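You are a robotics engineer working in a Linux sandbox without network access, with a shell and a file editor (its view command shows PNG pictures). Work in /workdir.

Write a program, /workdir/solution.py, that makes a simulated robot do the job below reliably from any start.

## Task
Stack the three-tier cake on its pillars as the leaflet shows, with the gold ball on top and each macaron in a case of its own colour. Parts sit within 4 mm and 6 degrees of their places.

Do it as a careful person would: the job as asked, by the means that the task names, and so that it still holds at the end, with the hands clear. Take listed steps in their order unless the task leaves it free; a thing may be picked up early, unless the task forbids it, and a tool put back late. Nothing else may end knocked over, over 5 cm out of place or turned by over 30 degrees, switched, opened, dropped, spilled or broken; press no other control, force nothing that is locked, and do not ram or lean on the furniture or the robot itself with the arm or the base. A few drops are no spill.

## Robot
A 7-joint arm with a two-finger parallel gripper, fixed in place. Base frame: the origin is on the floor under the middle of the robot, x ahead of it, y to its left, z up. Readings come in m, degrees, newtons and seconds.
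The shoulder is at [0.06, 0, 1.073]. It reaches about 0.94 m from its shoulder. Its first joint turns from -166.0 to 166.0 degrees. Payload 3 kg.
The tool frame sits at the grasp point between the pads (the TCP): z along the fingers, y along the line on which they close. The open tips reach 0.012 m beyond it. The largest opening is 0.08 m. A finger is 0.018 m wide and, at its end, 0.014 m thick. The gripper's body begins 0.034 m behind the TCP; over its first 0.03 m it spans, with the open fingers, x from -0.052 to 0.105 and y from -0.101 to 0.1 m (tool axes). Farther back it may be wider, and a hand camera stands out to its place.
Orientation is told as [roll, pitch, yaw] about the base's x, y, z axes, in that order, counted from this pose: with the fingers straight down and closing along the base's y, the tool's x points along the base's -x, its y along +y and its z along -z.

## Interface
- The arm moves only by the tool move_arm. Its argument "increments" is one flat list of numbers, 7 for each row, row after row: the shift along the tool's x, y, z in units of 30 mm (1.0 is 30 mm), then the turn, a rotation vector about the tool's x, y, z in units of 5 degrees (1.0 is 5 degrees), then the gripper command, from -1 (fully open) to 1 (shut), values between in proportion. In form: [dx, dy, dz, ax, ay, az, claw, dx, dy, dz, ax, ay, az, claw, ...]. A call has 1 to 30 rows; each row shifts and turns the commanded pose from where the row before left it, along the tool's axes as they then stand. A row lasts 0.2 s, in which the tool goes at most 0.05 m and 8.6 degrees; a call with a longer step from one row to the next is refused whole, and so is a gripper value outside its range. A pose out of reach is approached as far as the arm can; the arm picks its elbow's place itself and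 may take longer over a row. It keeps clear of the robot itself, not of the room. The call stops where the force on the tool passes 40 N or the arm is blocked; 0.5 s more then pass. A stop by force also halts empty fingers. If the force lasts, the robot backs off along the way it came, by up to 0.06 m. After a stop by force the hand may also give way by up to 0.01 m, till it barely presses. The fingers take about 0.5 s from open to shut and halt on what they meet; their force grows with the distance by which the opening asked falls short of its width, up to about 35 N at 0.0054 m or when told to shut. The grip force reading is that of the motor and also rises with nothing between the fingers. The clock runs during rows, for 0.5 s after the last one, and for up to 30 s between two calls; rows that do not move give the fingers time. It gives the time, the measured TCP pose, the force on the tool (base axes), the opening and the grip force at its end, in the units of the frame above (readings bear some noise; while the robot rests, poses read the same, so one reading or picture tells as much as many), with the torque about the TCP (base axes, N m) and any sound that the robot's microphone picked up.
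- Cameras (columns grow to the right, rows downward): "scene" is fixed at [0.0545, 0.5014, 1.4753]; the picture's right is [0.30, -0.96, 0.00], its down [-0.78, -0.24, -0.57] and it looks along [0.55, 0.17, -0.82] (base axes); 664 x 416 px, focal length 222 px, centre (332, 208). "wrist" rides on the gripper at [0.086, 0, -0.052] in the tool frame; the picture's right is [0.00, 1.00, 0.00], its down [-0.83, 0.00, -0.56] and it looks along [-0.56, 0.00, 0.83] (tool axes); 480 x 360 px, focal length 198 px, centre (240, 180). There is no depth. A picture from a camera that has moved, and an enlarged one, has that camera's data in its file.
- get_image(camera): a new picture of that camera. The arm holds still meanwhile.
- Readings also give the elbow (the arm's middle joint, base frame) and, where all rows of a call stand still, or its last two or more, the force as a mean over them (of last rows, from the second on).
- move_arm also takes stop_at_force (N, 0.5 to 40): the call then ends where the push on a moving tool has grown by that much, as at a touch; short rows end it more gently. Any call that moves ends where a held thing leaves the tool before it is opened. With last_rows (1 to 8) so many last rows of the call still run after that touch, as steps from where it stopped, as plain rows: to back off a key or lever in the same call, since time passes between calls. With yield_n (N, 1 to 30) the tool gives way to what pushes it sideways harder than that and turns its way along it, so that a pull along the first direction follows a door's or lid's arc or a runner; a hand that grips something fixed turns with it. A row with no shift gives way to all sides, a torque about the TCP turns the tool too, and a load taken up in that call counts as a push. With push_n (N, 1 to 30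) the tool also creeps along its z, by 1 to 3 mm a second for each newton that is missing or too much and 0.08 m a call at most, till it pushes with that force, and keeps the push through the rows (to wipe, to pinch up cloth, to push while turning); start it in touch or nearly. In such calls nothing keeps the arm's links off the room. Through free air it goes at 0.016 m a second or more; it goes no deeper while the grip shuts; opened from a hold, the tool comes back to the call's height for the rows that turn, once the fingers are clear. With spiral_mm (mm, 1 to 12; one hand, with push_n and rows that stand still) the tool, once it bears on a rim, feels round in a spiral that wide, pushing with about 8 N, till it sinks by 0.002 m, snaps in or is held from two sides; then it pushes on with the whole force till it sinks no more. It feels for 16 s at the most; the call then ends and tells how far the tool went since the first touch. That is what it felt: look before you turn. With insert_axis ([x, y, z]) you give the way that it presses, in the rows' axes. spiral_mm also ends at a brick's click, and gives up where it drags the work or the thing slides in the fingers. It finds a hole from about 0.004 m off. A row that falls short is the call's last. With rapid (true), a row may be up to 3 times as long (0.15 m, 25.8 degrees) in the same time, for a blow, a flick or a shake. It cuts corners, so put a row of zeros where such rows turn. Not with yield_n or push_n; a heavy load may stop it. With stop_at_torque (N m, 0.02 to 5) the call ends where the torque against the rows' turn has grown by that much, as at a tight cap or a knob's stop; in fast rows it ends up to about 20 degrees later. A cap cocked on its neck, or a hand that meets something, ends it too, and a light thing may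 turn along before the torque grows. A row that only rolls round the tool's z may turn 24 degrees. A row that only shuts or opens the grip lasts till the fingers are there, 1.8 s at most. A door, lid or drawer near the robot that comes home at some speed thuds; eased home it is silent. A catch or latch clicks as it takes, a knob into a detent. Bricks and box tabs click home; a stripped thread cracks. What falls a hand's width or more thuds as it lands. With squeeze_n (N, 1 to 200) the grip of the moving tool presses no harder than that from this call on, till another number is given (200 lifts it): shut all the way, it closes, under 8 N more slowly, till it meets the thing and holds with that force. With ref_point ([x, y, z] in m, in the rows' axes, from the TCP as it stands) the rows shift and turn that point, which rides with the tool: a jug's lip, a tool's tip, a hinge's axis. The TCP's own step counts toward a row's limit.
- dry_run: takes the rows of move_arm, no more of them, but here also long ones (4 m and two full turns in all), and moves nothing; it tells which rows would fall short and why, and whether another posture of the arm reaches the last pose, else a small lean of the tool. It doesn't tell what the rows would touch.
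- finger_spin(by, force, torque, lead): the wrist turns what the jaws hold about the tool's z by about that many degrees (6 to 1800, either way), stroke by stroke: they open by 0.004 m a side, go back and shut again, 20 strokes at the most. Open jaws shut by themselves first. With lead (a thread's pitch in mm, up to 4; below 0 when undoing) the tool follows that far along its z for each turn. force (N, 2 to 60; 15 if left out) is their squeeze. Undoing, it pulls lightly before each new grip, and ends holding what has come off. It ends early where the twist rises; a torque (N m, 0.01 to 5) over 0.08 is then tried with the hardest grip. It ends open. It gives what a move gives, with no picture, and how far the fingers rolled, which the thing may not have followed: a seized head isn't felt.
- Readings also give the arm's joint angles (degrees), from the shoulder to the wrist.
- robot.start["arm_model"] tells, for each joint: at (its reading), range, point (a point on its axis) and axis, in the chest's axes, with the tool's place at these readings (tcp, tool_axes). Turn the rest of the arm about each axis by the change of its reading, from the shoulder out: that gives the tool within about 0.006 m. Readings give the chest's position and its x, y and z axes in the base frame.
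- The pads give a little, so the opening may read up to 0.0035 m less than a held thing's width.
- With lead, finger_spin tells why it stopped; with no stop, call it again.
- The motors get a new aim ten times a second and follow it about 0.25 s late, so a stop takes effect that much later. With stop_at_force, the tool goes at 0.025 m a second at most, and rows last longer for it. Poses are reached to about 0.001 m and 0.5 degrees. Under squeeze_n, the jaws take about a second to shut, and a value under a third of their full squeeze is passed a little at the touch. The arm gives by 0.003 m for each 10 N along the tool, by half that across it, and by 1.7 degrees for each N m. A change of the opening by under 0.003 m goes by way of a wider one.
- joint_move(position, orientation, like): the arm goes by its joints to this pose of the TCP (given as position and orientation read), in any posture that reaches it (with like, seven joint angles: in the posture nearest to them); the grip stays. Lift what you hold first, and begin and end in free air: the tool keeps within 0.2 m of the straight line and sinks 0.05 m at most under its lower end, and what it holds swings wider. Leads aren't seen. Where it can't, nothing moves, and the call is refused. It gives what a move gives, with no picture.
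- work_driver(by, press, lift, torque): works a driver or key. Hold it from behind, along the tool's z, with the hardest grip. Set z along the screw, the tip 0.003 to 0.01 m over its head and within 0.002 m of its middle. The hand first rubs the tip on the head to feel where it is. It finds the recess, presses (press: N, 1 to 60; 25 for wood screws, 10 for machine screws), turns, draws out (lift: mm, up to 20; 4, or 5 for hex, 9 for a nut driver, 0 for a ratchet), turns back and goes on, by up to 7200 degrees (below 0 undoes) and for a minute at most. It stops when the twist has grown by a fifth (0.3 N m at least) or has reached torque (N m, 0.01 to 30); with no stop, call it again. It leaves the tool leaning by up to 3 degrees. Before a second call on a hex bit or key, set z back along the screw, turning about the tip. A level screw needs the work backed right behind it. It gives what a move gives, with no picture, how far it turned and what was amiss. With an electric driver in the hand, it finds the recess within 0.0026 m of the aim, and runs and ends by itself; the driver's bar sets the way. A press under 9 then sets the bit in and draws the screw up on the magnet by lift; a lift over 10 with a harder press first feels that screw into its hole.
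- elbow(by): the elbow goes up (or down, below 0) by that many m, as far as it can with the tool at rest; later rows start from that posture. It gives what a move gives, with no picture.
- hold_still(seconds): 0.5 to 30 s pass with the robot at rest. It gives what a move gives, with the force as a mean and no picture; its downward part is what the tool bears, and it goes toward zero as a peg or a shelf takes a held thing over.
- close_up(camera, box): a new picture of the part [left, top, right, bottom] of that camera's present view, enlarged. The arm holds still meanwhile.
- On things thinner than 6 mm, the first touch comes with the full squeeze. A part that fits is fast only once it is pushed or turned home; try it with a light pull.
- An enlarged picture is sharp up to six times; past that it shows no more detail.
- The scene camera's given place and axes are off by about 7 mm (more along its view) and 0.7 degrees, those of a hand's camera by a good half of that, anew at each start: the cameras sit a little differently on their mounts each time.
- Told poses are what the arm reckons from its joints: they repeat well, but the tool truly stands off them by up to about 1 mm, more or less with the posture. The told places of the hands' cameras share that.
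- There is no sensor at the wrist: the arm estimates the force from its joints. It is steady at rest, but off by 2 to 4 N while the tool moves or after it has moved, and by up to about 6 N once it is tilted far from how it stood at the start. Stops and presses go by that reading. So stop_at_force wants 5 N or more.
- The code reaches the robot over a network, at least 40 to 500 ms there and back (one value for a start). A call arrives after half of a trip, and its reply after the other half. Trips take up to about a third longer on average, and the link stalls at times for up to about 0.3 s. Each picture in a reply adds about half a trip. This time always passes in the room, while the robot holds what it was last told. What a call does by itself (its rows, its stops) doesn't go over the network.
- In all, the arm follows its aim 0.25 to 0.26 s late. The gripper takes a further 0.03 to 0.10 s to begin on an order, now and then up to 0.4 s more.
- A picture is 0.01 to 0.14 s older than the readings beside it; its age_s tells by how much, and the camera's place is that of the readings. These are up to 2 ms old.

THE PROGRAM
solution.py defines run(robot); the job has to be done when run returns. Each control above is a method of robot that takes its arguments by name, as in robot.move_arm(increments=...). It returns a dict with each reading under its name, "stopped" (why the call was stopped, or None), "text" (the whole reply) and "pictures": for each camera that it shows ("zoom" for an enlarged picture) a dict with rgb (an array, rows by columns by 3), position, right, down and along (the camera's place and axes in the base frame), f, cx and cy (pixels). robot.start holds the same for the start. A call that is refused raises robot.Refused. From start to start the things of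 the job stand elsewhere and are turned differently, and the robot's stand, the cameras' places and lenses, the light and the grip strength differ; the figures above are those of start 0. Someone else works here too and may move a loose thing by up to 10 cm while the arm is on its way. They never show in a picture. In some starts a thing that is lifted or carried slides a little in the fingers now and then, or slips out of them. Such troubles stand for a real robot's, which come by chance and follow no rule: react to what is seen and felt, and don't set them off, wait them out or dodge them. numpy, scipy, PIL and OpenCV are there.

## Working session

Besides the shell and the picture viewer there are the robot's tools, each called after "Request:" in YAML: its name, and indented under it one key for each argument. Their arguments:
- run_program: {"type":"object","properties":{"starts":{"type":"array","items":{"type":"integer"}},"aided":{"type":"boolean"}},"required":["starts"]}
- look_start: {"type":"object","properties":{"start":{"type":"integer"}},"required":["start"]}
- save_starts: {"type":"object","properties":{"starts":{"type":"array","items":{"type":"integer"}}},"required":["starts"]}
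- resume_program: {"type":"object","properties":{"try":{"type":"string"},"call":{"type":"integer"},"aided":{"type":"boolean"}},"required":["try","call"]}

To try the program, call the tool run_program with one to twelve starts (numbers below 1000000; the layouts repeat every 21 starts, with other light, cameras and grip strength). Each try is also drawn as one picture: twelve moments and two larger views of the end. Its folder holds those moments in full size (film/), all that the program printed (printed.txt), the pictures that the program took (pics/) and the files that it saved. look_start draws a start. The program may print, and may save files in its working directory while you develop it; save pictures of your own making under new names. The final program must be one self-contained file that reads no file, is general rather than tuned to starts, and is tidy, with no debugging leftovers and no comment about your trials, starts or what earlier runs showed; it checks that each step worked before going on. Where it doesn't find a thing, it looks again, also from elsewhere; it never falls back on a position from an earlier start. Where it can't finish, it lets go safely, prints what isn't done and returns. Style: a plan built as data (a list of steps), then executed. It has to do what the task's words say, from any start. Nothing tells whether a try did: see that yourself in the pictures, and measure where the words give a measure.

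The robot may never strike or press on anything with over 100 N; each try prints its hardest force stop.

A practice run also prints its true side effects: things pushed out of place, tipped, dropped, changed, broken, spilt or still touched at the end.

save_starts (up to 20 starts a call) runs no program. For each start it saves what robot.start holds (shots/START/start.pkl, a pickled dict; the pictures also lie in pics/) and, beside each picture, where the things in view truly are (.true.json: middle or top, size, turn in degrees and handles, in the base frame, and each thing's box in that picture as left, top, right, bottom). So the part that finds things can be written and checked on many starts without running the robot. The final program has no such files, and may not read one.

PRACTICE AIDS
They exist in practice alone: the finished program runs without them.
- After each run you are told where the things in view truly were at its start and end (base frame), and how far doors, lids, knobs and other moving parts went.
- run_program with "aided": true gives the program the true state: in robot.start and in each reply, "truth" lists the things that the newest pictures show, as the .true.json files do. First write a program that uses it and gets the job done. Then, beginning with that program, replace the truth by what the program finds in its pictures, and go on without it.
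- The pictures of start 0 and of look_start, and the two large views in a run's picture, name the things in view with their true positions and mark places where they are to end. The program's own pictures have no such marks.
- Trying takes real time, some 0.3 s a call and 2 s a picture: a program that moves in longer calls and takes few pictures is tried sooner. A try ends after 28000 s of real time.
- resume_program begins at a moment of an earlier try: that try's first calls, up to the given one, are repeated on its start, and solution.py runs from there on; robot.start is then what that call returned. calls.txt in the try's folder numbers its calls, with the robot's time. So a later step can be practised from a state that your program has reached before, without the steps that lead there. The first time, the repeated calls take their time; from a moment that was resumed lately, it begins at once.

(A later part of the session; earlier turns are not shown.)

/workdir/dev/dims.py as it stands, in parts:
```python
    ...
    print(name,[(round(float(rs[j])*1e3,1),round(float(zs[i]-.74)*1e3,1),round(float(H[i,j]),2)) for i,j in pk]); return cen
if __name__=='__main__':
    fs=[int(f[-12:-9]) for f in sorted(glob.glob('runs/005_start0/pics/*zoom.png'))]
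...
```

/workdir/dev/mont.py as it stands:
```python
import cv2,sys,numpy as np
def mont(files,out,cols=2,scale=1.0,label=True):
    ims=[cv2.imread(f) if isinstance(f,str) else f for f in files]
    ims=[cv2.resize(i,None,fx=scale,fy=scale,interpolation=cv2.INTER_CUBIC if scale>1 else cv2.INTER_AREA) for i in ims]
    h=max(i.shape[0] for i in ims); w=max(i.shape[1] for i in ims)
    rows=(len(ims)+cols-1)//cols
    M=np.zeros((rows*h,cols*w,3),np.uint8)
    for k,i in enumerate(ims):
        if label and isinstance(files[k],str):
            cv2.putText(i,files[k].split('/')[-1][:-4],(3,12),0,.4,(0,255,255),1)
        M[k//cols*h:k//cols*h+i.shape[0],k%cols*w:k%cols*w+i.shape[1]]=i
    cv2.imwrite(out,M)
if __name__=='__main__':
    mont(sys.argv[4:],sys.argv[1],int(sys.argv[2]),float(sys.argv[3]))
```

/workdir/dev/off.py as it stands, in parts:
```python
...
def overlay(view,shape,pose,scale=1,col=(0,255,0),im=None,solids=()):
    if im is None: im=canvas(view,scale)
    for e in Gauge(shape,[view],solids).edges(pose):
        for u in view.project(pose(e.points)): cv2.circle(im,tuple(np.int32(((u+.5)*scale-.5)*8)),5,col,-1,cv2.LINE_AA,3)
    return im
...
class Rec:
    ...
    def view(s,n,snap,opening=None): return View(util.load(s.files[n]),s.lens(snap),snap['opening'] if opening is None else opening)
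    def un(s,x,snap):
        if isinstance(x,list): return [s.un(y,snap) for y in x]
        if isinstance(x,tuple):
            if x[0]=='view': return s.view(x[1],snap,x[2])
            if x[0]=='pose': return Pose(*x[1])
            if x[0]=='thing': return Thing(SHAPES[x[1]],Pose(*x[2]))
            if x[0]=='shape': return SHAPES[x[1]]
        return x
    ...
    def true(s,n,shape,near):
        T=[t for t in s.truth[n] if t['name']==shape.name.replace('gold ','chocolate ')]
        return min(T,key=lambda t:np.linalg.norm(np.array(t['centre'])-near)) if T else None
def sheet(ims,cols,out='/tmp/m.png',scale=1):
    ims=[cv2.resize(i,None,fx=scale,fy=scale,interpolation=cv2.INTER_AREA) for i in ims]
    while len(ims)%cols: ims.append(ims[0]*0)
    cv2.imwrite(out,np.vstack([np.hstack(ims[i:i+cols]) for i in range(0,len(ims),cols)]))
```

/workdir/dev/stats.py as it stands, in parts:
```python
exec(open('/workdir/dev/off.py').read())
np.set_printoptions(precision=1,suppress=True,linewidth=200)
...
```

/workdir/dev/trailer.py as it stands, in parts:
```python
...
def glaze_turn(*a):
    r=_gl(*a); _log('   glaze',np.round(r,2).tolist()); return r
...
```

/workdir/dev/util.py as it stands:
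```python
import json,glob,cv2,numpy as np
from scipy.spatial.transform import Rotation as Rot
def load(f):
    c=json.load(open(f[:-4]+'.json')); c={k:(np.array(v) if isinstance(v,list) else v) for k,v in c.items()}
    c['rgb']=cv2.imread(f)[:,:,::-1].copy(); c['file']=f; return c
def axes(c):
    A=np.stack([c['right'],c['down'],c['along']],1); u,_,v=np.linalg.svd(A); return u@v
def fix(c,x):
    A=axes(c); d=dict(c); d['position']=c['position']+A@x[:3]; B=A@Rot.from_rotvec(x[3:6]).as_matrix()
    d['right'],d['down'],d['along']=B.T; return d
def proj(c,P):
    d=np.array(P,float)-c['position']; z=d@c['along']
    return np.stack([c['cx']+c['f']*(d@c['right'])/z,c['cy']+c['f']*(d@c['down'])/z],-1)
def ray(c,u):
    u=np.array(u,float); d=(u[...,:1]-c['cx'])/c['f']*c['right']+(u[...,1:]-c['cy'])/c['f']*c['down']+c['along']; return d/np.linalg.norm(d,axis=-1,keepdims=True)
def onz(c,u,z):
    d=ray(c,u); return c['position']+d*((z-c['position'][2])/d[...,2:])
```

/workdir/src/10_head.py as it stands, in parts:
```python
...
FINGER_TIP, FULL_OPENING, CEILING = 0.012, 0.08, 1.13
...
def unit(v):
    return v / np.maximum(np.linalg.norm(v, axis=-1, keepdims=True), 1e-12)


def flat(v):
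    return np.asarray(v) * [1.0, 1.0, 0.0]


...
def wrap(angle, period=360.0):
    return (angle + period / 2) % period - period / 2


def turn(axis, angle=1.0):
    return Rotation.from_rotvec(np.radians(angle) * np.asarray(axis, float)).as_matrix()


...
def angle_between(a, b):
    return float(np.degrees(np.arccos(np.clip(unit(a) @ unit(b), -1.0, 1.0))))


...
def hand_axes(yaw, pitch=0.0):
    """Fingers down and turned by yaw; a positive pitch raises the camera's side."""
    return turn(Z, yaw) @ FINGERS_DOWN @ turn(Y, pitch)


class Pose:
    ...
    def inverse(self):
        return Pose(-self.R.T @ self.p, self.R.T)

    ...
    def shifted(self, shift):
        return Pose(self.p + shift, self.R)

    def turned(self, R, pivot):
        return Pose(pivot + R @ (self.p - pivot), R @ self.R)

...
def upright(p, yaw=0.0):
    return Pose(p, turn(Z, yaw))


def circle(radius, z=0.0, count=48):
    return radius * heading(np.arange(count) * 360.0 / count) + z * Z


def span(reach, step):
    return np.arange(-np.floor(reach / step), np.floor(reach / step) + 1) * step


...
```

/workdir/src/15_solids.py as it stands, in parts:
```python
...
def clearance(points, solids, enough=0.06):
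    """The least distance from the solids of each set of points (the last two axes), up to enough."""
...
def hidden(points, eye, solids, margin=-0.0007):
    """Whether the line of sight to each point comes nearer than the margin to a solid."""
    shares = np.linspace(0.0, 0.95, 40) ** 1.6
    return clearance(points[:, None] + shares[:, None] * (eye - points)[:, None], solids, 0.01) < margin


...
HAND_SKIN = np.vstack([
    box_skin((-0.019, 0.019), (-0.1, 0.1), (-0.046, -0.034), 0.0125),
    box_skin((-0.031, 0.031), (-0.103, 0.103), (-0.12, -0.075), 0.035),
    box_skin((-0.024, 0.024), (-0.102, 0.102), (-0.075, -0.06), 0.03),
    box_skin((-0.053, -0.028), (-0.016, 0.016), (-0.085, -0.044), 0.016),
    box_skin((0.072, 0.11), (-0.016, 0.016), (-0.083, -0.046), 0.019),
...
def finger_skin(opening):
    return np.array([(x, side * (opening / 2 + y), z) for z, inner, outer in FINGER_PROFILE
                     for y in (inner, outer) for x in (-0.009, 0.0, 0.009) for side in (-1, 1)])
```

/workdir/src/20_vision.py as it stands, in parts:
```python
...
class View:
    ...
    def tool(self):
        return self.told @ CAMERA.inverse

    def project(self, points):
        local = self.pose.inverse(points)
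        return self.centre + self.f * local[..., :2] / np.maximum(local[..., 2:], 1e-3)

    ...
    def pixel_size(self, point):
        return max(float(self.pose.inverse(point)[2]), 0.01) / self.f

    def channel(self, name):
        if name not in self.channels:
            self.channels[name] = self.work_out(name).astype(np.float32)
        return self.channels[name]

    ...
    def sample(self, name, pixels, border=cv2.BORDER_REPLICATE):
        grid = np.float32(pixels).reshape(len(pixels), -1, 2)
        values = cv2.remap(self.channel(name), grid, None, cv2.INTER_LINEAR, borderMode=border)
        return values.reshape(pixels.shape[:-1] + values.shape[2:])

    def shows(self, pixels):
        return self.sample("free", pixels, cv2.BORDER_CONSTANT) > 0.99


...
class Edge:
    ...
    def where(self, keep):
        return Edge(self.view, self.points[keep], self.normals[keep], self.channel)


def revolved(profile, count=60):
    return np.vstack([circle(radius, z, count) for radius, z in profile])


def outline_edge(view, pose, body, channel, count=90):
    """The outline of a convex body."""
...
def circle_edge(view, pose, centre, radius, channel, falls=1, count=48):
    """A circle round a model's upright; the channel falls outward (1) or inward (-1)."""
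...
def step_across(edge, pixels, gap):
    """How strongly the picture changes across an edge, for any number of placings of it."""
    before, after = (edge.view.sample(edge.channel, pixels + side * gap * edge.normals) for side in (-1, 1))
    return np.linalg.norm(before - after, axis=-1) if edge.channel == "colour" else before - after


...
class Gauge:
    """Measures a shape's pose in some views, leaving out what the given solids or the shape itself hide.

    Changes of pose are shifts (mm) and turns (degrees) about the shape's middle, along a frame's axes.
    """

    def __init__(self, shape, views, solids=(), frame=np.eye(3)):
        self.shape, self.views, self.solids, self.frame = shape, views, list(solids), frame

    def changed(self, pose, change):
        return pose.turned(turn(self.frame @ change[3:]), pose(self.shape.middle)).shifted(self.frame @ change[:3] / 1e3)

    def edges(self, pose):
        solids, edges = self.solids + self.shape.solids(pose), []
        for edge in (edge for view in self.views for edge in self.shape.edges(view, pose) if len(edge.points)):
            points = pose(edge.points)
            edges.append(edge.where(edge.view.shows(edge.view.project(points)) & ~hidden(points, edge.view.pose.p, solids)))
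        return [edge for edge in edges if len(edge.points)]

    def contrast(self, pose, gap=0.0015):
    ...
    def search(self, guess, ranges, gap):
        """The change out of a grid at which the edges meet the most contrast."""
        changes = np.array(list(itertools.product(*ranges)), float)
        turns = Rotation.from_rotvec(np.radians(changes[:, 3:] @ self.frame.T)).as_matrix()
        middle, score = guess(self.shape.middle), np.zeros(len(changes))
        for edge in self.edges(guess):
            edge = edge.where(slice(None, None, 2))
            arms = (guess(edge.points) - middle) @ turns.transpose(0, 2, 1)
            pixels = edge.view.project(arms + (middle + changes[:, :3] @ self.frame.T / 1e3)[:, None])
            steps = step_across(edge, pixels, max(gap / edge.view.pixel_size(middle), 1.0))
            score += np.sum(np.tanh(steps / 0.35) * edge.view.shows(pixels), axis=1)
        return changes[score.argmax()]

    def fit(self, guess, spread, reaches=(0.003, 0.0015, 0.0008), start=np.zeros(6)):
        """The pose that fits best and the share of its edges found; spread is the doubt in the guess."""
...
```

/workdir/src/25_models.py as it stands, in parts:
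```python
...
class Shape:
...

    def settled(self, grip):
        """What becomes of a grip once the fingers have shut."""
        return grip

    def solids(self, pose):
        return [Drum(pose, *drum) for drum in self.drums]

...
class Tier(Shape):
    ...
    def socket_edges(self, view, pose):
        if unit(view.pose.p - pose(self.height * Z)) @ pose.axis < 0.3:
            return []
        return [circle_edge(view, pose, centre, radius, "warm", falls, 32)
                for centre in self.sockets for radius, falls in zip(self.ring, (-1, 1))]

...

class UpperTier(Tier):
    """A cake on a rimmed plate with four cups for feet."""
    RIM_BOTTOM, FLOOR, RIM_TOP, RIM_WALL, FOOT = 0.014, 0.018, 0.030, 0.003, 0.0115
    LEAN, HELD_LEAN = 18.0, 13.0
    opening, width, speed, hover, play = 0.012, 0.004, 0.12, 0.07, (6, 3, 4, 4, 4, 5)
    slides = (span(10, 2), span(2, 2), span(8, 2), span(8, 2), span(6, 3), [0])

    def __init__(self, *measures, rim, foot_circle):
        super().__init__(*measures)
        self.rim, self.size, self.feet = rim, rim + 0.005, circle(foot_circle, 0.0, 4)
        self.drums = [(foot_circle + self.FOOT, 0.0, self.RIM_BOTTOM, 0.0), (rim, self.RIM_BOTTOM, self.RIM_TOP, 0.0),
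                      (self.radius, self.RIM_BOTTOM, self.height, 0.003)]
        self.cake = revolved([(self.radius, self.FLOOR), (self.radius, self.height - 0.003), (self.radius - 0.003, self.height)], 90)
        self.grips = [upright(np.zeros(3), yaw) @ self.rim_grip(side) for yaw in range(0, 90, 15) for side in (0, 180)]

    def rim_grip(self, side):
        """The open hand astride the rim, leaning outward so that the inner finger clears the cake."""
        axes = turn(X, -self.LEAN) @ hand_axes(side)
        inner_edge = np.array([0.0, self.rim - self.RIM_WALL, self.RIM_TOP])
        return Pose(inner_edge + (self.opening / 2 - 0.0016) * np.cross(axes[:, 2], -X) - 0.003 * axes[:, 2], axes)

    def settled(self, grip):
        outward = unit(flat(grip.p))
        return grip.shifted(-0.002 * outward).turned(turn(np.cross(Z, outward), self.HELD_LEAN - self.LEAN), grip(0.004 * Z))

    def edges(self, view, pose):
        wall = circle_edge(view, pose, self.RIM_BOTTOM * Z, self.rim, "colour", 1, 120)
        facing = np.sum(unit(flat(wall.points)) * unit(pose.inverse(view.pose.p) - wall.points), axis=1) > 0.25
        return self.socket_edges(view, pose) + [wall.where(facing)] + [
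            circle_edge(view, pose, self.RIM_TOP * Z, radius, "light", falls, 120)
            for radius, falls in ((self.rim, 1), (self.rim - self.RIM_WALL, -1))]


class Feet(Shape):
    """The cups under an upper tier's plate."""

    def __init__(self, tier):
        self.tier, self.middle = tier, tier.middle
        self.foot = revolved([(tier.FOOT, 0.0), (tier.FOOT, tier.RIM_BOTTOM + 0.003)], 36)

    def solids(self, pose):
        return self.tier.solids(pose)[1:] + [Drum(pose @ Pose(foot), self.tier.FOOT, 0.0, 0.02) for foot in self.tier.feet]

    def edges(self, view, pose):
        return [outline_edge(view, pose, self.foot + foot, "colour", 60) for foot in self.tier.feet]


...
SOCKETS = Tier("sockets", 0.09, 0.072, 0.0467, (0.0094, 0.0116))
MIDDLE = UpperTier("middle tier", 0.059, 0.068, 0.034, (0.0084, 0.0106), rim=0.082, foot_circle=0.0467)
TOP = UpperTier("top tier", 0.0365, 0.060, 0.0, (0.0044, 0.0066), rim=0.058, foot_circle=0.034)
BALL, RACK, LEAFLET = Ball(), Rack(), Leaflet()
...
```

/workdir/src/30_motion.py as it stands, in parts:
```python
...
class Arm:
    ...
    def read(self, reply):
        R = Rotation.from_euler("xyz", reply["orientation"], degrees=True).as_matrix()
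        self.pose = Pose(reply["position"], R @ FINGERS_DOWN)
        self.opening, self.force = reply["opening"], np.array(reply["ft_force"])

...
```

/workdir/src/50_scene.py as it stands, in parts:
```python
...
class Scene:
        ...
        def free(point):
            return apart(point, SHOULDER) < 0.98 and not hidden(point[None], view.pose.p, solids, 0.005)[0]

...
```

View /tmp/m.png

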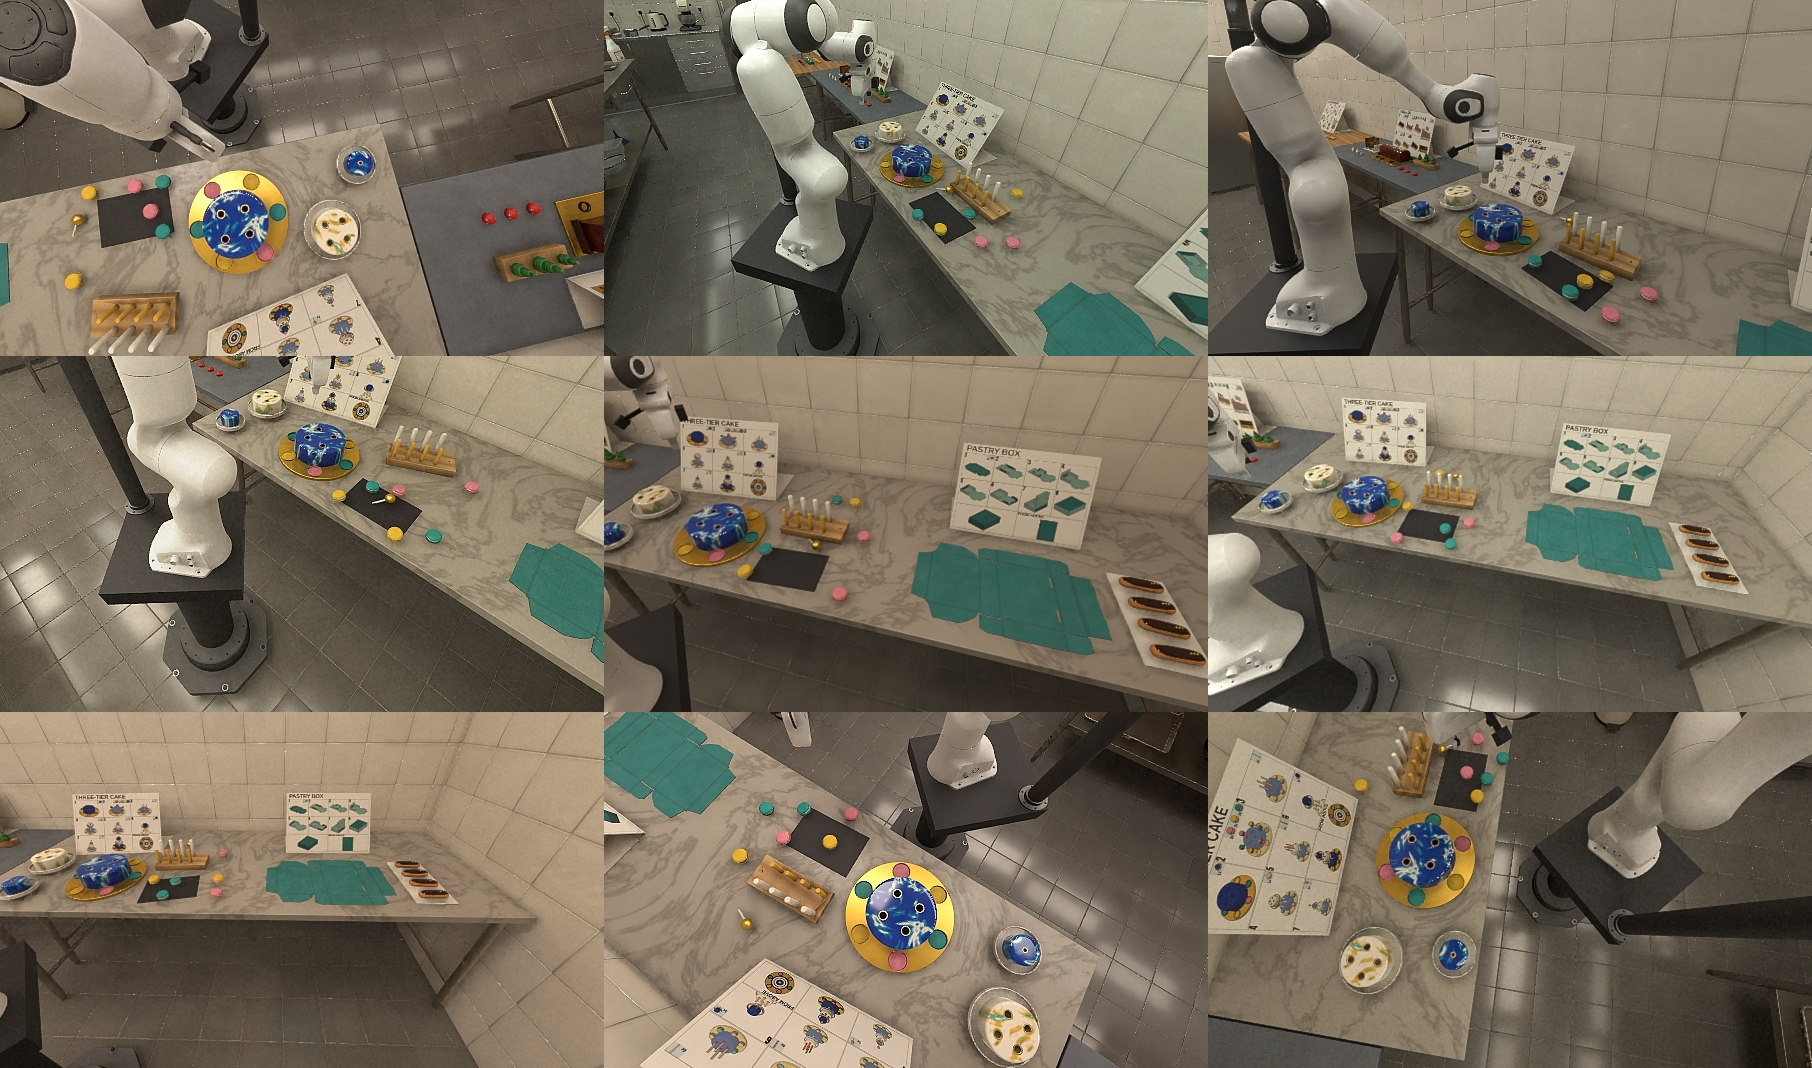

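```bash
cd /workdir && python3 - <<'E'
import re
p='src/20_vision.py'; s=open(p).read()
s=s.replace('''    Changes of pose are shifts (mm) and turns (degrees) about the shape's middle, along a frame's axes.
    """

    def __init__(self, shape, views, solids=(), frame=np.eye(3)):
        self.shape, self.views, self.solids, self.frame = shape, views, list(solids), frame

    def changed(self, pose, change):
        return pose.turned(turn(self.frame @ change[3:]), pose(self.shape.middle)).shifted(self.frame @ change[:3] / 1e3)
''','''    Changes of pose are shifts (mm) and turns (degrees) along a frame's axes, about a pivot on the shape.
    """

    def __init__(self, shape, views, solids=(), frame=np.eye(3), pivot=None):
        self.shape, self.views, self.solids, self.frame = shape, views, list(solids), frame
        self.pivot = shape.middle if pivot is None else pivot

    def changed(self, pose, change):
        return pose.turned(turn(self.frame @ change[3:]), pose(self.pivot)).shifted(self.frame @ change[:3] / 1e3)
''')
s=s.replace('''        middle, score = guess(self.shape.middle), np.zeros(len(changes))
        for edge in self.edges(guess):
            edge = edge.where(slice(None, None, 2))
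            arms = (guess(edge.points) - middle) @ turns.transpose(0, 2, 1)
            pixels = edge.view.project(arms + (middle + changes[:, :3] @ self.frame.T / 1e3)[:, None])
            steps = step_across(edge, pixels, max(gap / edge.view.pixel_size(middle), 1.0))
''','''        pivot, score = guess(self.pivot), np.zeros(len(changes))
        for edge in self.edges(guess):
            edge = edge.where(slice(None, None, 2))
            arms = (guess(edge.points) - pivot) @ turns.transpose(0, 2, 1)
            pixels = edge.view.project(arms + (pivot + changes[:, :3] @ self.frame.T / 1e3)[:, None])
            steps = step_across(edge, pixels, max(gap / edge.view.pixel_size(guess(self.shape.middle)), 1.0))
''')
open(p,'w').write(s)

p='src/25_models.py'; s=open(p).read()
a=s.index('class UpperTier(Tier):'); b=s.index('class Feet(Shape):')
s=s[:a]+'''class UpperTier(Tier):
    """A cake on a plate with four cups for feet. It is held by one of the sixteen flats of the plate's rim."""
    RIM_BOTTOM, FLOOR, RIM_TOP, RIM_WALL, FOOT, FLAT = 0.014, 0.018, 0.0297, 0.003, 0.0115, 22.5
    speed, hover, play = 0.12, 0.06, (3, 1.5, 2, 3, 3, 1.5)
    slides = (span(6, 3), [0], span(4, 2), span(18, 2), span(9, 3), [0])

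    def __init__(self, *measures, rim, foot_circle, lean, bite, squeeze):
        super().__init__(*measures)
        self.rim, self.size, self.feet, self.squeeze = rim, rim + 0.005, circle(foot_circle, 0.0, 4), squeeze
        self.drums = [(foot_circle + self.FOOT, 0.0, self.RIM_BOTTOM, 0.0), (rim, self.RIM_BOTTOM, self.RIM_TOP, 0.0),
                      (self.radius, self.RIM_BOTTOM, self.height, 0.005)]
        self.cake = revolved([(self.radius, self.RIM_TOP)] + [
            (self.radius - inset, self.height - drop) for inset, drop in ((0, 0.005), (0.0015, 0.0015), (0.005, 0))], 90)
        sine, cosine = np.sin(np.radians(lean)), np.cos(np.radians(lean))
        self.width = min((self.RIM_WALL + bite * sine) / cosine, self.RIM_WALL * cosine + (self.RIM_TOP - self.RIM_BOTTOM) * sine)
        self.opening, self.lean, self.bite = self.width + 0.004, lean, bite
        self.grips = [self.rim_grip(direction, side) for direction in np.arange(self.FLAT / 2, 90, self.FLAT) for side in (0, 180)]

    def rim_grip(self, direction, side):
        """The hand astride the rim, leaning outward so that the inner finger clears the cake."""
        axes = turn(X, -self.lean) @ hand_axes(side)
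        inner_edge, along = np.array([0.0, self.rim - self.RIM_WALL, self.RIM_TOP]), axes[:, 2]
        grip = Pose(inner_edge + self.width / 2 * np.cross(X, along) + (self.bite - FINGER_TIP) * along, axes)
        return upright(np.zeros(3), direction - 90) @ grip

    def lead_in(self, grip):
        return 0.016 * Z + (0.016 * np.tan(np.radians(self.lean)) - 0.003) * unit(flat(grip.p))

    def edges(self, view, pose):
        wall = circle_edge(view, pose, self.RIM_BOTTOM * Z, self.rim - 0.0007, "colour", 1, 120)
        facing = np.sum(unit(flat(wall.points)) * unit(pose.inverse(view.pose.p) - wall.points), axis=1) > 0.25
        cake = outline_edge(view, pose, self.cake, "colour", 160)
        return self.socket_edges(view, pose) + [wall.where(facing), cake.where(cake.points[:, 2] > self.RIM_TOP + 0.003)] + [
            circle_edge(view, pose, self.RIM_TOP * Z, radius, "light", falls, 120)
            for radius, falls in ((self.rim, 1), (self.rim - self.RIM_WALL, -1))]


'''+s[b:]
s=s.replace('''    def settled(self, grip):
        """What becomes of a grip once the fingers have shut."""
        return grip
''','''    def lead_in(self, grip):
        """The offset from which the fingers slide into a grip."""
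        return np.zeros(3)
''')
s=s.replace('''MIDDLE = UpperTier("middle tier", 0.059, 0.068, 0.034, (0.0084, 0.0106), rim=0.082, foot_circle=0.0467)
TOP = UpperTier("top tier", 0.0365, 0.060, 0.0, (0.0044, 0.0066), rim=0.058, foot_circle=0.034)''',
'''MIDDLE = UpperTier("middle tier", 0.06, 0.068, 0.034, (0.0084, 0.0106),
                   rim=0.082, foot_circle=0.0467, lean=30.0, bite=0.0135, squeeze=200)
TOP = UpperTier("top tier", 0.037, 0.060, 0.0, (0.0044, 0.0066),
                rim=0.058, foot_circle=0.034, lean=23.0, bite=0.011, squeeze=14)''')
open(p,'w').write(s)
E
cat > /tmp/t1.py <<'E'
exec(open('/workdir/dev/off.py').read())
np.set_printoptions(precision=1,suppress=True,linewidth=200)
for sh in (MIDDLE,TOP):
    g=sh.grips[0]; print(sh.name,sh.width*1e3,g.p*1e3,'body low',g(HAND_SKIN)[:,2].min()*1e3,'fing low',g(finger_skin(sh.opening))[:,2].min()*1e3,
      'cake clr', clearance(g(finger_skin(sh.opening)),sh.solids(Pose())[2:])*1e3, clearance(g(finger_skin(sh.width)),sh.solids(Pose())[2:])*1e3, clearance(g(HAND_SKIN),sh.solids(Pose())[2:])*1e3)
ims=[]
for d in ('runs/014_start3','runs/014_start5','runs/013_start0','runs/013_start3','runs/013_start5'):
    r=Rec(d); opened=None
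    for it in r.items:
        if it['name']=='open': opened=it
        if it['name'] in('lifted',) and opened:
            v,th=r.un(it['args'],it['before']); v0,th0=r.un(opened['args'],opened['before'])
            tool0=Pose(*opened['before']['pose']); tool=Pose(*it['before']['pose'])
            if v.opening<.002: continue
            held=tool0.inverse@th0.pose; sh=th.shape
            t0=time.time()
            gauge=Gauge(sh,[v],frame=tool.R,pivot=held.inverse.p)
            st=gauge.search(tool@held,sh.slides,0.001)
            fits=[gauge.fit(gauge.changed(tool@held,c),sh.play) for c in (np.zeros(6),st)]
            pose,sup=max(fits,key=lambda f:f[1])
            tn,lk=glaze_turn(sh,(v0,th0.pose),(v,pose))
            t=r.true(it['args'][0][1],sh,pose(sh.middle))
            print(d[5:],sh.name[:3],'lean',round(angle_between(tool.axis,-Z)),'o%.1f'%(v.opening*1e3),st,[round(f[1],2) for f in fits],'err',(pose(sh.middle)-t['centre'])*1e3,'tilt %.1f/%d'%(pose.lean,t['tilt']),'dyaw %.1f'%wrap(pose.yaw-t['yaw']-45,90),'glaze',tn,round(lk,2),'%.1fs'%(time.time()-t0))
            ims.append(overlay(v,sh,pose))
sheet(ims[:4]+ims[-5:],3)
E
python3 /tmp/t1.py
```

```text
middle tier 10.448076211353314 [81.2 16.1 25.8] body low 5.233806570155937 fing low 4.7846189432334265 cake clr -1.6064064605510142 0.12564434701785743 11.489076926633167
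top tier 7.92830411052154 [57.9 11.5 29.1] body low 21.295639415852918 fing low 10.224913344084545 cake clr -1.0261200686210543 0.8148896382838182 15.84593813279814
014_start3 mid lean 22 o6.2 [ 3.  0.  4. 14. -3.  0.] [0.5, 0.82] err [-1.2 -1.1  4.5] tilt 11.4/7 dyaw 1.1 glaze -1.5 0.96 0.4s
014_start3 mid lean 26 o9.3 [-3.  0.  4.  0.  0.  0.] [0.83, 0.59] err [ 0.7 -0.1 -1.5] tilt 0.6/0 dyaw -0.6 glaze 0.0 0.98 0.4s
014_start3 mid lean 30 o9.9 [0. 0. 4. 4. 0. 0.] [0.72, 0.7] err [ 2.2  0.2 -2. ] tilt 1.7/1 dyaw -0.7 glaze -1.0 0.97 0.5s
014_start3 mid lean 26 o6.5 [-3.  0. -2.  2. -3.  0.] [0.35, 0.41] err [ 4.5  2.9 -8.1] tilt 3.1/11 dyaw 0.9 glaze 0.0 0.65 0.4s
014_start3 mid lean 22 o6.8 [ 0.  0.  2.  4. -3.  0.] [0.52, 0.71] err [ 1.9  0.4 -2.8] tilt 6.3/7 dyaw 0.8 glaze -0.5 0.92 0.5s
014_start3 mid lean 34 o10.5 [ 3.  0.  2.  6. -6.  0.] [0.68, 0.51] err [-0.6  0.2  0.2] tilt 1.9/1 dyaw 0.5 glaze -1.0 0.99 0.4s
014_start5 mid lean 22 o6.4 [-3.  0.  2.  4. -6.  0.] [0.53, 0.39] err [-1.   2.4 -7.5] tilt 0.3/6 dyaw -1.3 glaze 1.5 0.85 0.3s
014_start5 mid lean 30 o9.7 [ 3.  0.  2. -2. -3.  0.] [0.84, 0.71] err [0.7 0.8 0.6] tilt 1.2/1 dyaw -0.7 glaze 1.0 0.97 0.4s
014_start5 mid lean 26 o6.4 [-6.  0. -2.  0. -6.  0.] [0.34, 0.44] err [ 5.8  6.1 -8. ] tilt 4.1/10 dyaw -1.0 glaze -2.0 0.57 0.3s
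014_start5 mid lean 22 o8.9 [-3.  0.  4.  6.  0.  0.] [0.49, 0.87] err [ 0.8  1.3 -0.6] tilt 6.3/7 dyaw 1.3 glaze -0.5 0.96 0.4s
014_start5 mid lean 21 o7.6 [ 0.  0.  2.  0. -3.  0.] [0.79, 0.64] err [0.5 0.1 0.1] tilt 0.7/1 dyaw 0.8 glaze 0.0 0.98 0.4s
013_start0 mid lean 18 o6.2 [-6.  0.  4. -4.  0.  0.] [0.58, 0.75] err [-0.9  0.2 -0.9] tilt 2.5/2 dyaw 4.8 glaze -3.0 0.98 0.4s
013_start0 mid lean 22 o6.2 [-6.  0.  4. -6.  0.  0.] [0.26, 0.78] err [-1.3  1.  -1.5] tilt 6.9/6 dyaw 4.5 glaze -1.5 0.97 0.4s
013_start0 mid lean 26 o6.6 [ 0.  0.  4. -6.  3.  0.] [0.29, 0.63] err [-1.2  1.3 -6.4] tilt 8.7/11 dyaw -0.4 glaze 2.5 0.91 0.5s
013_start0 mid lean 14 o5.1 [-3.  0. -2. 10. -3.  0.] [0.48, 0.59] err [ 0.1 -0.4  3.5] tilt 11.9/12 dyaw 4.0 glaze -1.0 0.96 0.4s
013_start0 mid lean 22 o7.4 [ 0.  0.  2. -2.  0.  0.] [0.74, 0.8] err [-0.4  0.3 -0.6] tilt 1.4/1 dyaw 0.4 glaze 1.5 0.98 0.5s
013_start0 top lean 14 o4.7 [-3.  0.  2.  2. -3.  0.] [0.84, 0.82] err [ 0.6  1.2 -1. ] tilt 1.5/1 dyaw -1.5 glaze 2.0 0.97 0.4s
013_start0 top lean 18 o5.5 [-3.  0.  4.  6.  0.  0.] [0.35, 0.81] err [ 0.6  0.7 -0.9] tilt 5.0/5 dyaw -4.2 glaze 1.5 0.97 0.4s
013_start3 mid lean 18 o6.2 [3. 0. 4. 8. 0. 0.] [0.68, 0.81] err [ 0.2 -0.2  3.4] tilt 6.2/3 dyaw 1.4 glaze -2.0 0.98 0.4s
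013_start3 mid lean 22 o6.5 [0. 0. 4. 6. 0. 0.] [0.55, 0.81] err [ 1.4  0.4 -1.6] tilt 7.6/7 dyaw 1.7 glaze -1.5 0.95 0.3s
013_start3 mid lean 26 o6.2 [0. 0. 2. 6. 3. 0.] [0.32, 0.55] err [ 4.   2.3 -5.7] tilt 7.4/12 dyaw 2.7 glaze -1.0 0.76 0.4s
013_start3 mid lean 14 o4.7 [ 0.  0. -4. -8. -6.  0.] [0.32, 0.57] err [-0.9  0.9  9.9] tilt 11.2/13 dyaw -2.1 glaze 1.0 0.87 0.4s
013_start3 mid lean 22 o6.2 [-6.  0.  4. 10.  0.  0.] [0.36, 0.73] err [ 0.1 -0.6  1.9] tilt 9.3/7 dyaw -4.5 glaze 3.0 0.99 0.4s
013_start3 top lean 14 o5.0 [-3.  0.  2.  2.  0.  0.] [0.6, 0.81] err [ 0.4 -0.6 -1.6] tilt 1.9/1 dyaw -7.4 glaze 0.5 0.99 0.4s
013_start3 top lean 18 o6.2 [ 0.  0.  0.  4. -3.  0.] [0.59, 0.78] err [ 0.3  0.5 -0.6] tilt 4.7/4 dyaw -7.3 glaze -1.5 0.98 0.4s
013_start5 mid lean 18 o6.4 [ 6.  0.  4. 12. -6.  0.] [0.36, 0.56] err [-0.3  2.  -2.2] tilt 13.3/11 dyaw -4.8 glaze 5.0 0.86 0.4s
013_start5 mid lean 22 o6.4 [ 3.  0.  4.  0. -6.  0.] [0.34, 0.49] err [ 0.2  6.5 -9. ] tilt 4.9/6 dyaw -5.7 glaze 2.5 0.54 0.4s
013_start5 mid lean 26 o7.3 [-6.  0.  4. -4. -3.  0.] [0.28, 0.54] err [ 0.1  5.8 -8.9] tilt 4.4/9 dyaw 0.4 glaze -1.5 0.66 0.4s
013_start5 mid lean 14 o5.0 [-3.  0.  2. 12.  0.  0.] [0.23, 0.86] err [ 0.   1.3 -0.4] tilt 12.7/13 dyaw 3.4 glaze -1.5 0.95 0.4s
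013_start5 top lean 14 o4.3 [0. 0. 2. 2. 0. 0.] [0.83, 0.81] err [ 0.4  0.7 -0.5] tilt 1.9/1 dyaw 34.0 glaze -3.0 0.97 0.4s
013_start5 top lean 18 o5.0 [ 0.  0.  4.  6. -3.  0.] [0.62, 0.79] err [0.8 1.  0.5] tilt 4.9/4 dyaw 34.7 glaze -3.0 0.97 0.4s
```

```bash
cd /workdir && sed -i 's/^sheet(.*/sheet([ims[k] for k in (1,2,7,0,3,16)],3,scale=1.3)/' /tmp/t1.py && python3 /tmp/t1.py >/dev/null
```

```text
(no output)
```

View /tmp/m.png

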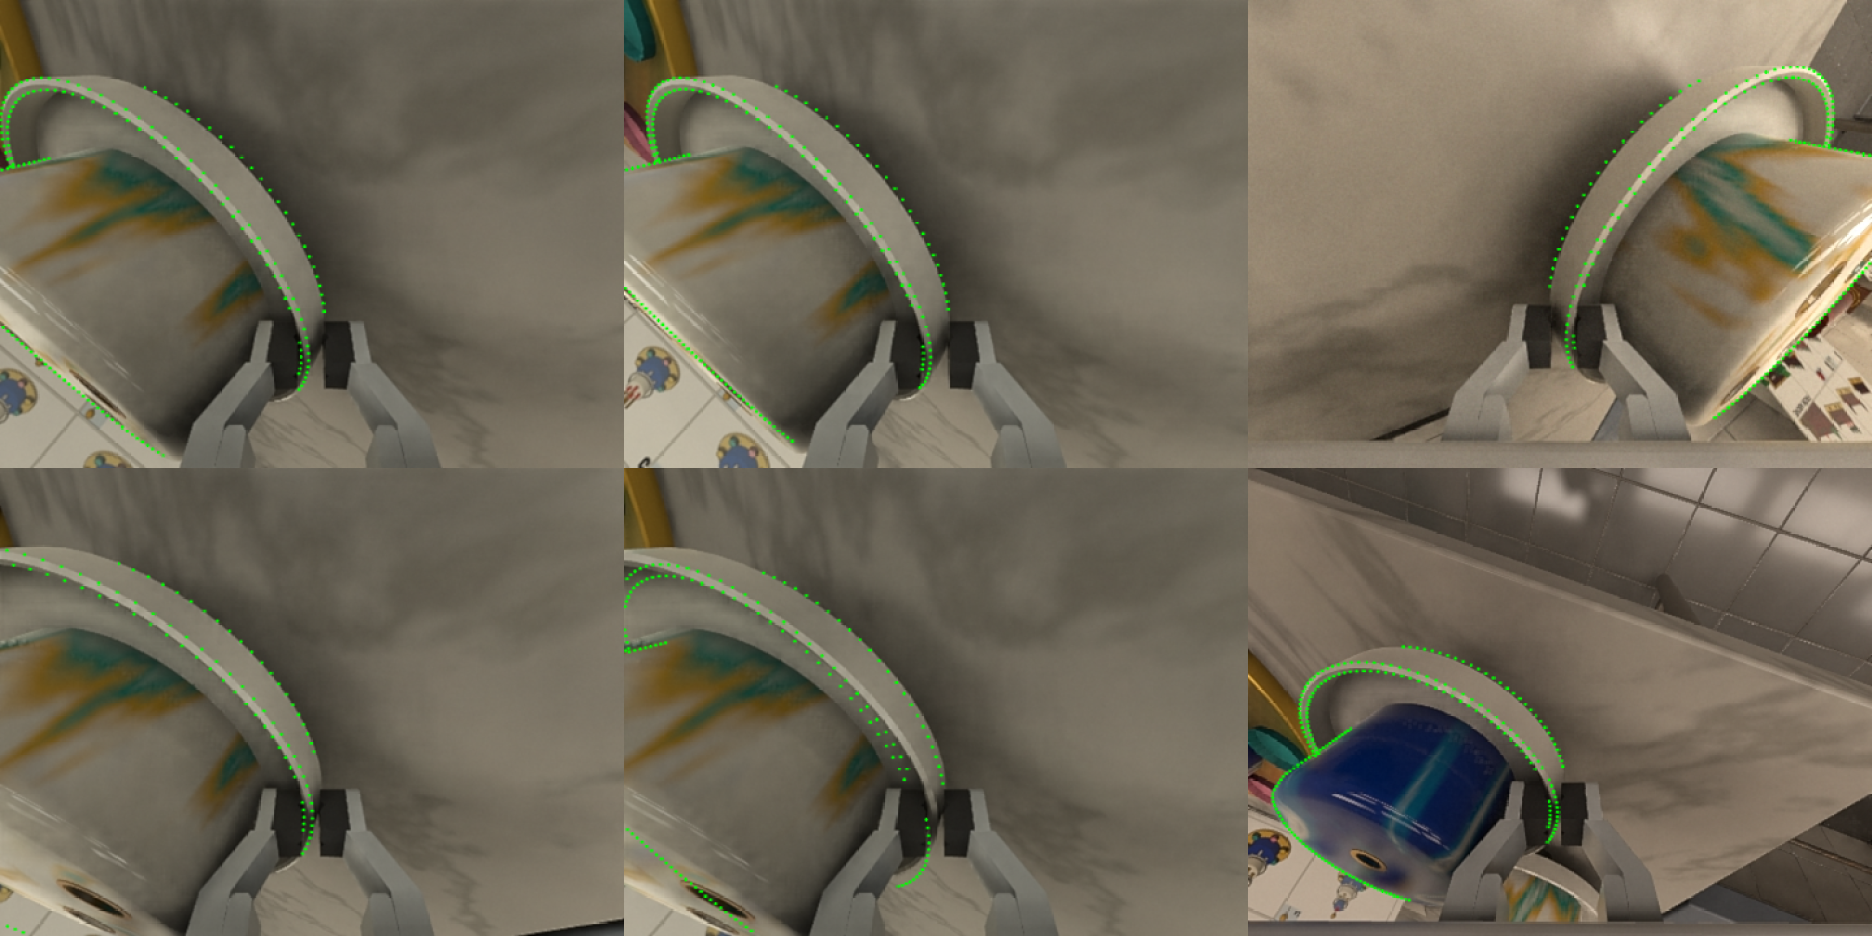

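```bash
cd /workdir && cat > /tmp/t2.py <<'E'
exec(open('/workdir/dev/off.py').read())
np.set_printoptions(precision=1,suppress=True,linewidth=200)
def pattern(view,blur):
    key=('pat',blur)
    if key not in view.channels:
        c=view.channel('colour'); free=view.channel('free')[...,None]
        def sm(s): return cv2.GaussianBlur(c*free,(0,0),s)/np.maximum(cv2.GaussianBlur(free[...,0],(0,0),s),1e-3)[...,None]
        d=sm(blur)-sm(4*blur)
        scale=np.sqrt(cv2.GaussianBlur(d*d*free,(0,0),6*blur)+np.float32([.03,.012,.012])**2)
        view.channels[key]=np.float32(d/scale)
    return key
def surface(t):
    prof=[(t.rim,z,1,0) for z in np.arange(t.RIM_BOTTOM+.003,t.RIM_TOP,.0012)]+[(r,t.RIM_TOP,0,1) for r in np.arange(t.rim-.003,t.rim+.0001,.0006)]
    prof+=[(t.radius,z,1,0) for z in np.arange(t.RIM_TOP,t.height-.004,.0015)]
    P=np.vstack([circle(r,z,180) for r,z,_,_ in prof]); N=np.vstack([circle(a,b,180) for _,_,a,b in prof])
    return P,N
class Tracker:
    def __init__(s,t,view,pose):
        P,N=surface(t); eye=pose.inverse(view.pose.p)
        keep=(np.sum(N*unit(eye-P),axis=1)>.25)&view.shows(view.project(pose(P)))
        P=P[keep]; P=P[~hidden(pose(P),view.pose.p,t.solids(pose))]
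        s.P,s.t,s.view,s.pose=P,t,view,pose
    def measure(s,view,guess,frame,pivot):
        g=Gauge(s.t,[view],frame=frame,pivot=pivot); px0=s.view.project(s.pose(s.P))
        def diff(change,blur,sl=slice(None)):
            px=view.project(g.changed(guess,change)(s.P[sl]))
            return (view.sample(pattern(view,blur),px)-s.view.sample(pattern(s.view,blur),px0[sl]))
        ch=np.array(list(itertools.product(span(6,3),[0],span(6,3),span(18,3),span(9,3),span(4,4))),float)
        turns=Rotation.from_rotvec(np.radians(ch[:,3:]@frame.T)).as_matrix(); pv=guess(pivot); sl=slice(None,None,11)
        pts=(guess(s.P[sl])-pv)@turns.transpose(0,2,1)+(pv+ch[:,:3]@frame.T/1e3)[:,None]; px=view.project(pts)
        ref=s.view.sample(pattern(s.view,6),px0[sl]); now=view.sample(pattern(view,6),px)*view.shows(px)[...,None]
        score=(now*ref).sum(axis=(1,2))/np.sqrt((now*now).sum(axis=(1,2))+1e-6)
        out=[]
        for c in [np.zeros(6),*ch[np.argsort(-score)[:2]]]:
            for blur in (5,2.5,1.3):
                keep=view.shows(view.project(g.changed(guess,c)(s.P)))
                ref=s.view.sample(pattern(s.view,blur),px0[keep]); key=pattern(view,blur); P=s.P[keep]
                f=lambda v:(view.sample(key,view.project(g.changed(guess,c+v-10)(P)))-ref).ravel()
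                c=c+least_squares(f,np.full(6,10.),diff_step=.005*blur,loss='soft_l1',f_scale=.5,max_nfev=8).x-10
            now=view.sample(key,view.project(g.changed(guess,c)(P)))
            out.append((float(unit(now.ravel())@unit(ref.ravel())),c))
        lk,c=max(out,key=lambda o:o[0])
        return g.changed(guess,c),lk,c
if __name__=='__main__':
  for d in ('runs/014_start3','runs/014_start5','runs/013_start0','runs/013_start3','runs/013_start5'):
    r=Rec(d); opened=None
    for it in r.items:
        if it['name']=='open': opened=it
        if it['name'] in('lifted',) and opened:
            v,th=r.un(it['args'],it['before']); v0,th0=r.un(opened['args'],opened['before'])
            tool0=Pose(*opened['before']['pose']); tool=Pose(*it['before']['pose'])
            if v.opening<.002: continue
            held=tool0.inverse@th0.pose; sh=th.shape
            t0=time.time()
            tr=Tracker(sh,v0,th0.pose); pose,lk,c=tr.measure(v,tool@held,tool.R,held.inverse.p)
            t=r.true(it['args'][0][1],sh,pose(sh.middle)); t_0=r.true(opened['args'][0][1],sh,th0.middle)
            print(d[5:],sh.name[:3],'lean',round(angle_between(tool.axis,-Z)),'o%.1f'%(v.opening*1e3),len(tr.P),c,round(lk,2),'err',(pose(sh.middle)-t['centre'])*1e3,(th0.middle-t_0['centre'])*1e3,'tilt %.1f/%d'%(pose.lean,t['tilt']),'dyaw %.1f'%wrap(pose.yaw-t['yaw']-th0.pose.yaw+t_0['yaw'],90),'%.1fs'%(time.time()-t0))
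E
python3 /tmp/t2.py
```

```text
014_start3 mid lean 22 o6.2 1626 [ 0.1  2.2  2.1  7.6 -0.  -0.6] 0.91 err [-0.1 -0.1 -0.9] [-0.4  0.1 -0.8] tilt 7.0/7 dyaw 0.7 1.4s
014_start3 mid lean 26 o9.3 1802 [-0.3  1.6  0.1  0.6  0.2 -0.8] 0.94 err [ 0.1  0.5 -1.3] [ 0.3  0.8 -0.9] tilt 0.4/0 dyaw -0.5 1.1s
014_start3 mid lean 30 o9.9 1821 [ 0.1  2.   0.2  1.7 -0.2 -0.6] 0.94 err [-0.1  1.2 -0.6] [-0.   0.9 -1. ] tilt 1.2/1 dyaw -0.4 1.1s
014_start3 mid lean 26 o6.5 1772 [-0.5  2.9  3.3 11.7 -0.6 -0.4] 0.89 err [ 0.3  1.1 -0.4] [-0.8  1.2 -0.8] tilt 11.3/11 dyaw -0.4 1.1s
014_start3 mid lean 22 o6.8 1611 [-0.   3.3  2.   7.2  0.4 -0. ] 0.9 err [ 0.5 -0.  -0.7] [ 0.9  0.6 -0.7] tilt 6.7/7 dyaw -0.0 1.0s
014_start3 mid lean 34 o10.5 1846 [-0.1  1.8  0.2  1.4 -0.5  0.2] 0.94 err [-1.2  0.1 -0.8] [-1.4 -0.1 -0.9] tilt 0.8/1 dyaw -0.0 1.0s
014_start5 mid lean 22 o6.4 1684 [-0.3 -2.7  2.8 -6.4  0.2 -1.3] 0.84 err [-0.1  1.1 -1. ] [1.2 0.4 0.5] tilt 6.0/6 dyaw 0.3 0.8s
014_start5 mid lean 30 o9.7 1870 [ 0.1 -2.2  0.2 -0.8  0.4 -0.4] 0.89 err [1.4 0.3 0.4] [1.3 0.1 0.5] tilt 0.4/1 dyaw -0.5 1.0s
014_start5 mid lean 26 o6.4 1862 [ 0.1 -3.5  2.9 -9.4  1.5  1.7] 0.88 err [ 0.5  0.2 -0.5] [ 1.5 -0.2  0.7] tilt 9.9/10 dyaw 0.1 1.0s
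014_start5 mid lean 22 o8.9 1687 [-1.4 -1.4  0.6  6.9 -0.4  1.4] 0.92 err [ 1.4  0.5 -0.2] [0.4 0.4 0.5] tilt 6.9/7 dyaw -0.3 1.0s
014_start5 mid lean 21 o7.6 1781 [ 0.3  2.7  0.7  0.8 -0.1  0. ] 0.91 err [-0.1 -0.4  0.2] [-0.3  0.   0.7] tilt 0.3/1 dyaw -0.0 1.0s
013_start0 mid lean 18 o6.2 1685 [ 0.6 -1.9  1.2 -2.2 -0.7  4.4] 0.84 err [ 0.6 -0.2 -1.4] [ 0.9  0.4 -0.3] tilt 1.6/2 dyaw 0.7 1.0s
013_start0 mid lean 22 o6.2 1862 [-0.3 -2.5  3.1 -5.9  0.6  4.4] 0.79 err [ 0.9  0.6 -2.4] [ 1.5  0.1 -0.3] tilt 5.8/6 dyaw 0.1 1.0s
013_start0 mid lean 26 o6.6 1906 [ 1.6 -3.5  4.3 -8.7  3.9  1.4] 0.74 err [ 0.8  0.7 -5. ] [ 1.8 -0.9 -0.2] tilt 9.2/11 dyaw -1.6 1.1s
013_start0 mid lean 14 o5.1 1648 [ 0.8 -1.3 -0.9 12.1 -1.5  3.7] 0.89 err [ 1.4 -2.5  0.4] [ 0.7 -1.2 -0.2] tilt 12.7/12 dyaw 1.1 1.0s
013_start0 mid lean 22 o7.4 1870 [ 0.1 -1.6  0.2 -1.2  0.3  0.6] 0.88 err [ 0.8 -0.5 -1. ] [ 0.8 -0.5 -0.1] tilt 1.0/1 dyaw 0.4 1.1s
013_start0 top lean 14 o4.7 1902 [ 0.3  1.8  0.4  1.  -0.5 -3.4] 0.87 err [-0.3  1.1 -1.7] [-0.4  1.2 -1. ] tilt 1.0/1 dyaw -0.1 1.0s
013_start0 top lean 18 o5.5 1905 [-0.5  1.9  1.1  4.3  0.4 -1.6] 0.87 err [ 0.5  0.7 -1.6] [-0.3  1.  -0.7] tilt 4.8/5 dyaw -0.6 0.9s
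013_start3 mid lean 18 o6.2 1531 [0.  1.5 1.  2.7 1.  0.3] 0.92 err [ 0.4  0.5 -1.2] [-0.5  0.2 -0.7] tilt 2.3/3 dyaw 0.4 0.9s
013_start3 mid lean 22 o6.5 1631 [-0.5  2.6  2.4  7.   3.1  0.5] 0.9 err [-0.2  1.  -1.2] [-1.   0.3 -0.7] tilt 6.9/7 dyaw 0.5 0.9s
013_start3 mid lean 26 o6.2 1799 [-0.9  2.8  4.5 11.6  5.7  1.3] 0.87 err [ 0.8  0.5 -1.2] [-0.2  0.4 -0.8] tilt 12.2/12 dyaw -0.6 0.9s
013_start3 mid lean 14 o4.7 1540 [  1.    1.2  -0.6 -12.4  -0.9  -3.5] 0.86 err [-0.7  2.5 -0.5] [-0.4  1.9 -0.9] tilt 12.9/13 dyaw 0.6 1.0s
013_start3 mid lean 22 o6.2 1628 [ 0.1  2.2  0.9  6.6  0.2 -5. ] 0.88 err [-0.3  0.7 -1.1] [-0.1  0.8 -0.7] tilt 6.7/7 dyaw -0.3 1.0s
013_start3 top lean 14 o5.0 1903 [ 0.3  2.1 -0.3  1.1 -0.9 -2.8] 0.89 err [-0.9  0.3 -2.1] [-0.8  0.9 -1.6] tilt 1.1/1 dyaw 0.1 1.1s
013_start3 top lean 18 o6.2 1900 [-0.   1.5  1.4  4.  -0.6 -0.6] 0.85 err [ 0.1  0.7 -2.5] [-0.2  1.3 -1.3] tilt 3.7/4 dyaw -0.6 0.9s
013_start5 mid lean 18 o6.4 1604 [-0.2 -1.6  3.  10.2 -0.7 -3.7] 0.85 err [0.2 0.6 0.2] [0.2 0.3 0.5] tilt 10.6/11 dyaw -0.7 1.0s
013_start5 mid lean 22 o6.4 1701 [-0.4 -2.1  2.2 -5.9  0.8 -4.1] 0.8 err [ 1.3  1.  -1.1] [2.  0.  0.6] tilt 5.5/6 dyaw 0.1 0.9s
013_start5 mid lean 26 o7.3 1861 [ 0.2 -3.3  1.2 -9.3 -0.8  1.5] 0.83 err [ 1.9 -0.6 -0.6] [ 1.5 -0.1  0.5] tilt 8.9/9 dyaw -0.6 1.0s
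013_start5 mid lean 14 o5.0 1584 [ 0.4 -0.8  0.4 12.9 -1.2  3. ] 0.86 err [1.2 0.3 0.1] [1.8 0.  0.7] tilt 13.5/13 dyaw -0.2 1.0s
013_start5 top lean 14 o4.3 1858 [ 0.6  2.8  0.   1.   0.1 -0.2] 0.88 err [-2.6  0.  -0.6] [-2.   0.2 -0.2] tilt 1.3/1 dyaw 0.2 1.1s
013_start5 top lean 18 o5.0 1865 [ 0.5  2.7  0.4  4.2 -1.2 -0.3] 0.84 err [-1.8  0.6  0.7] [-1.6  0.8  0. ] tilt 4.2/4 dyaw 0.6 1.0s
```

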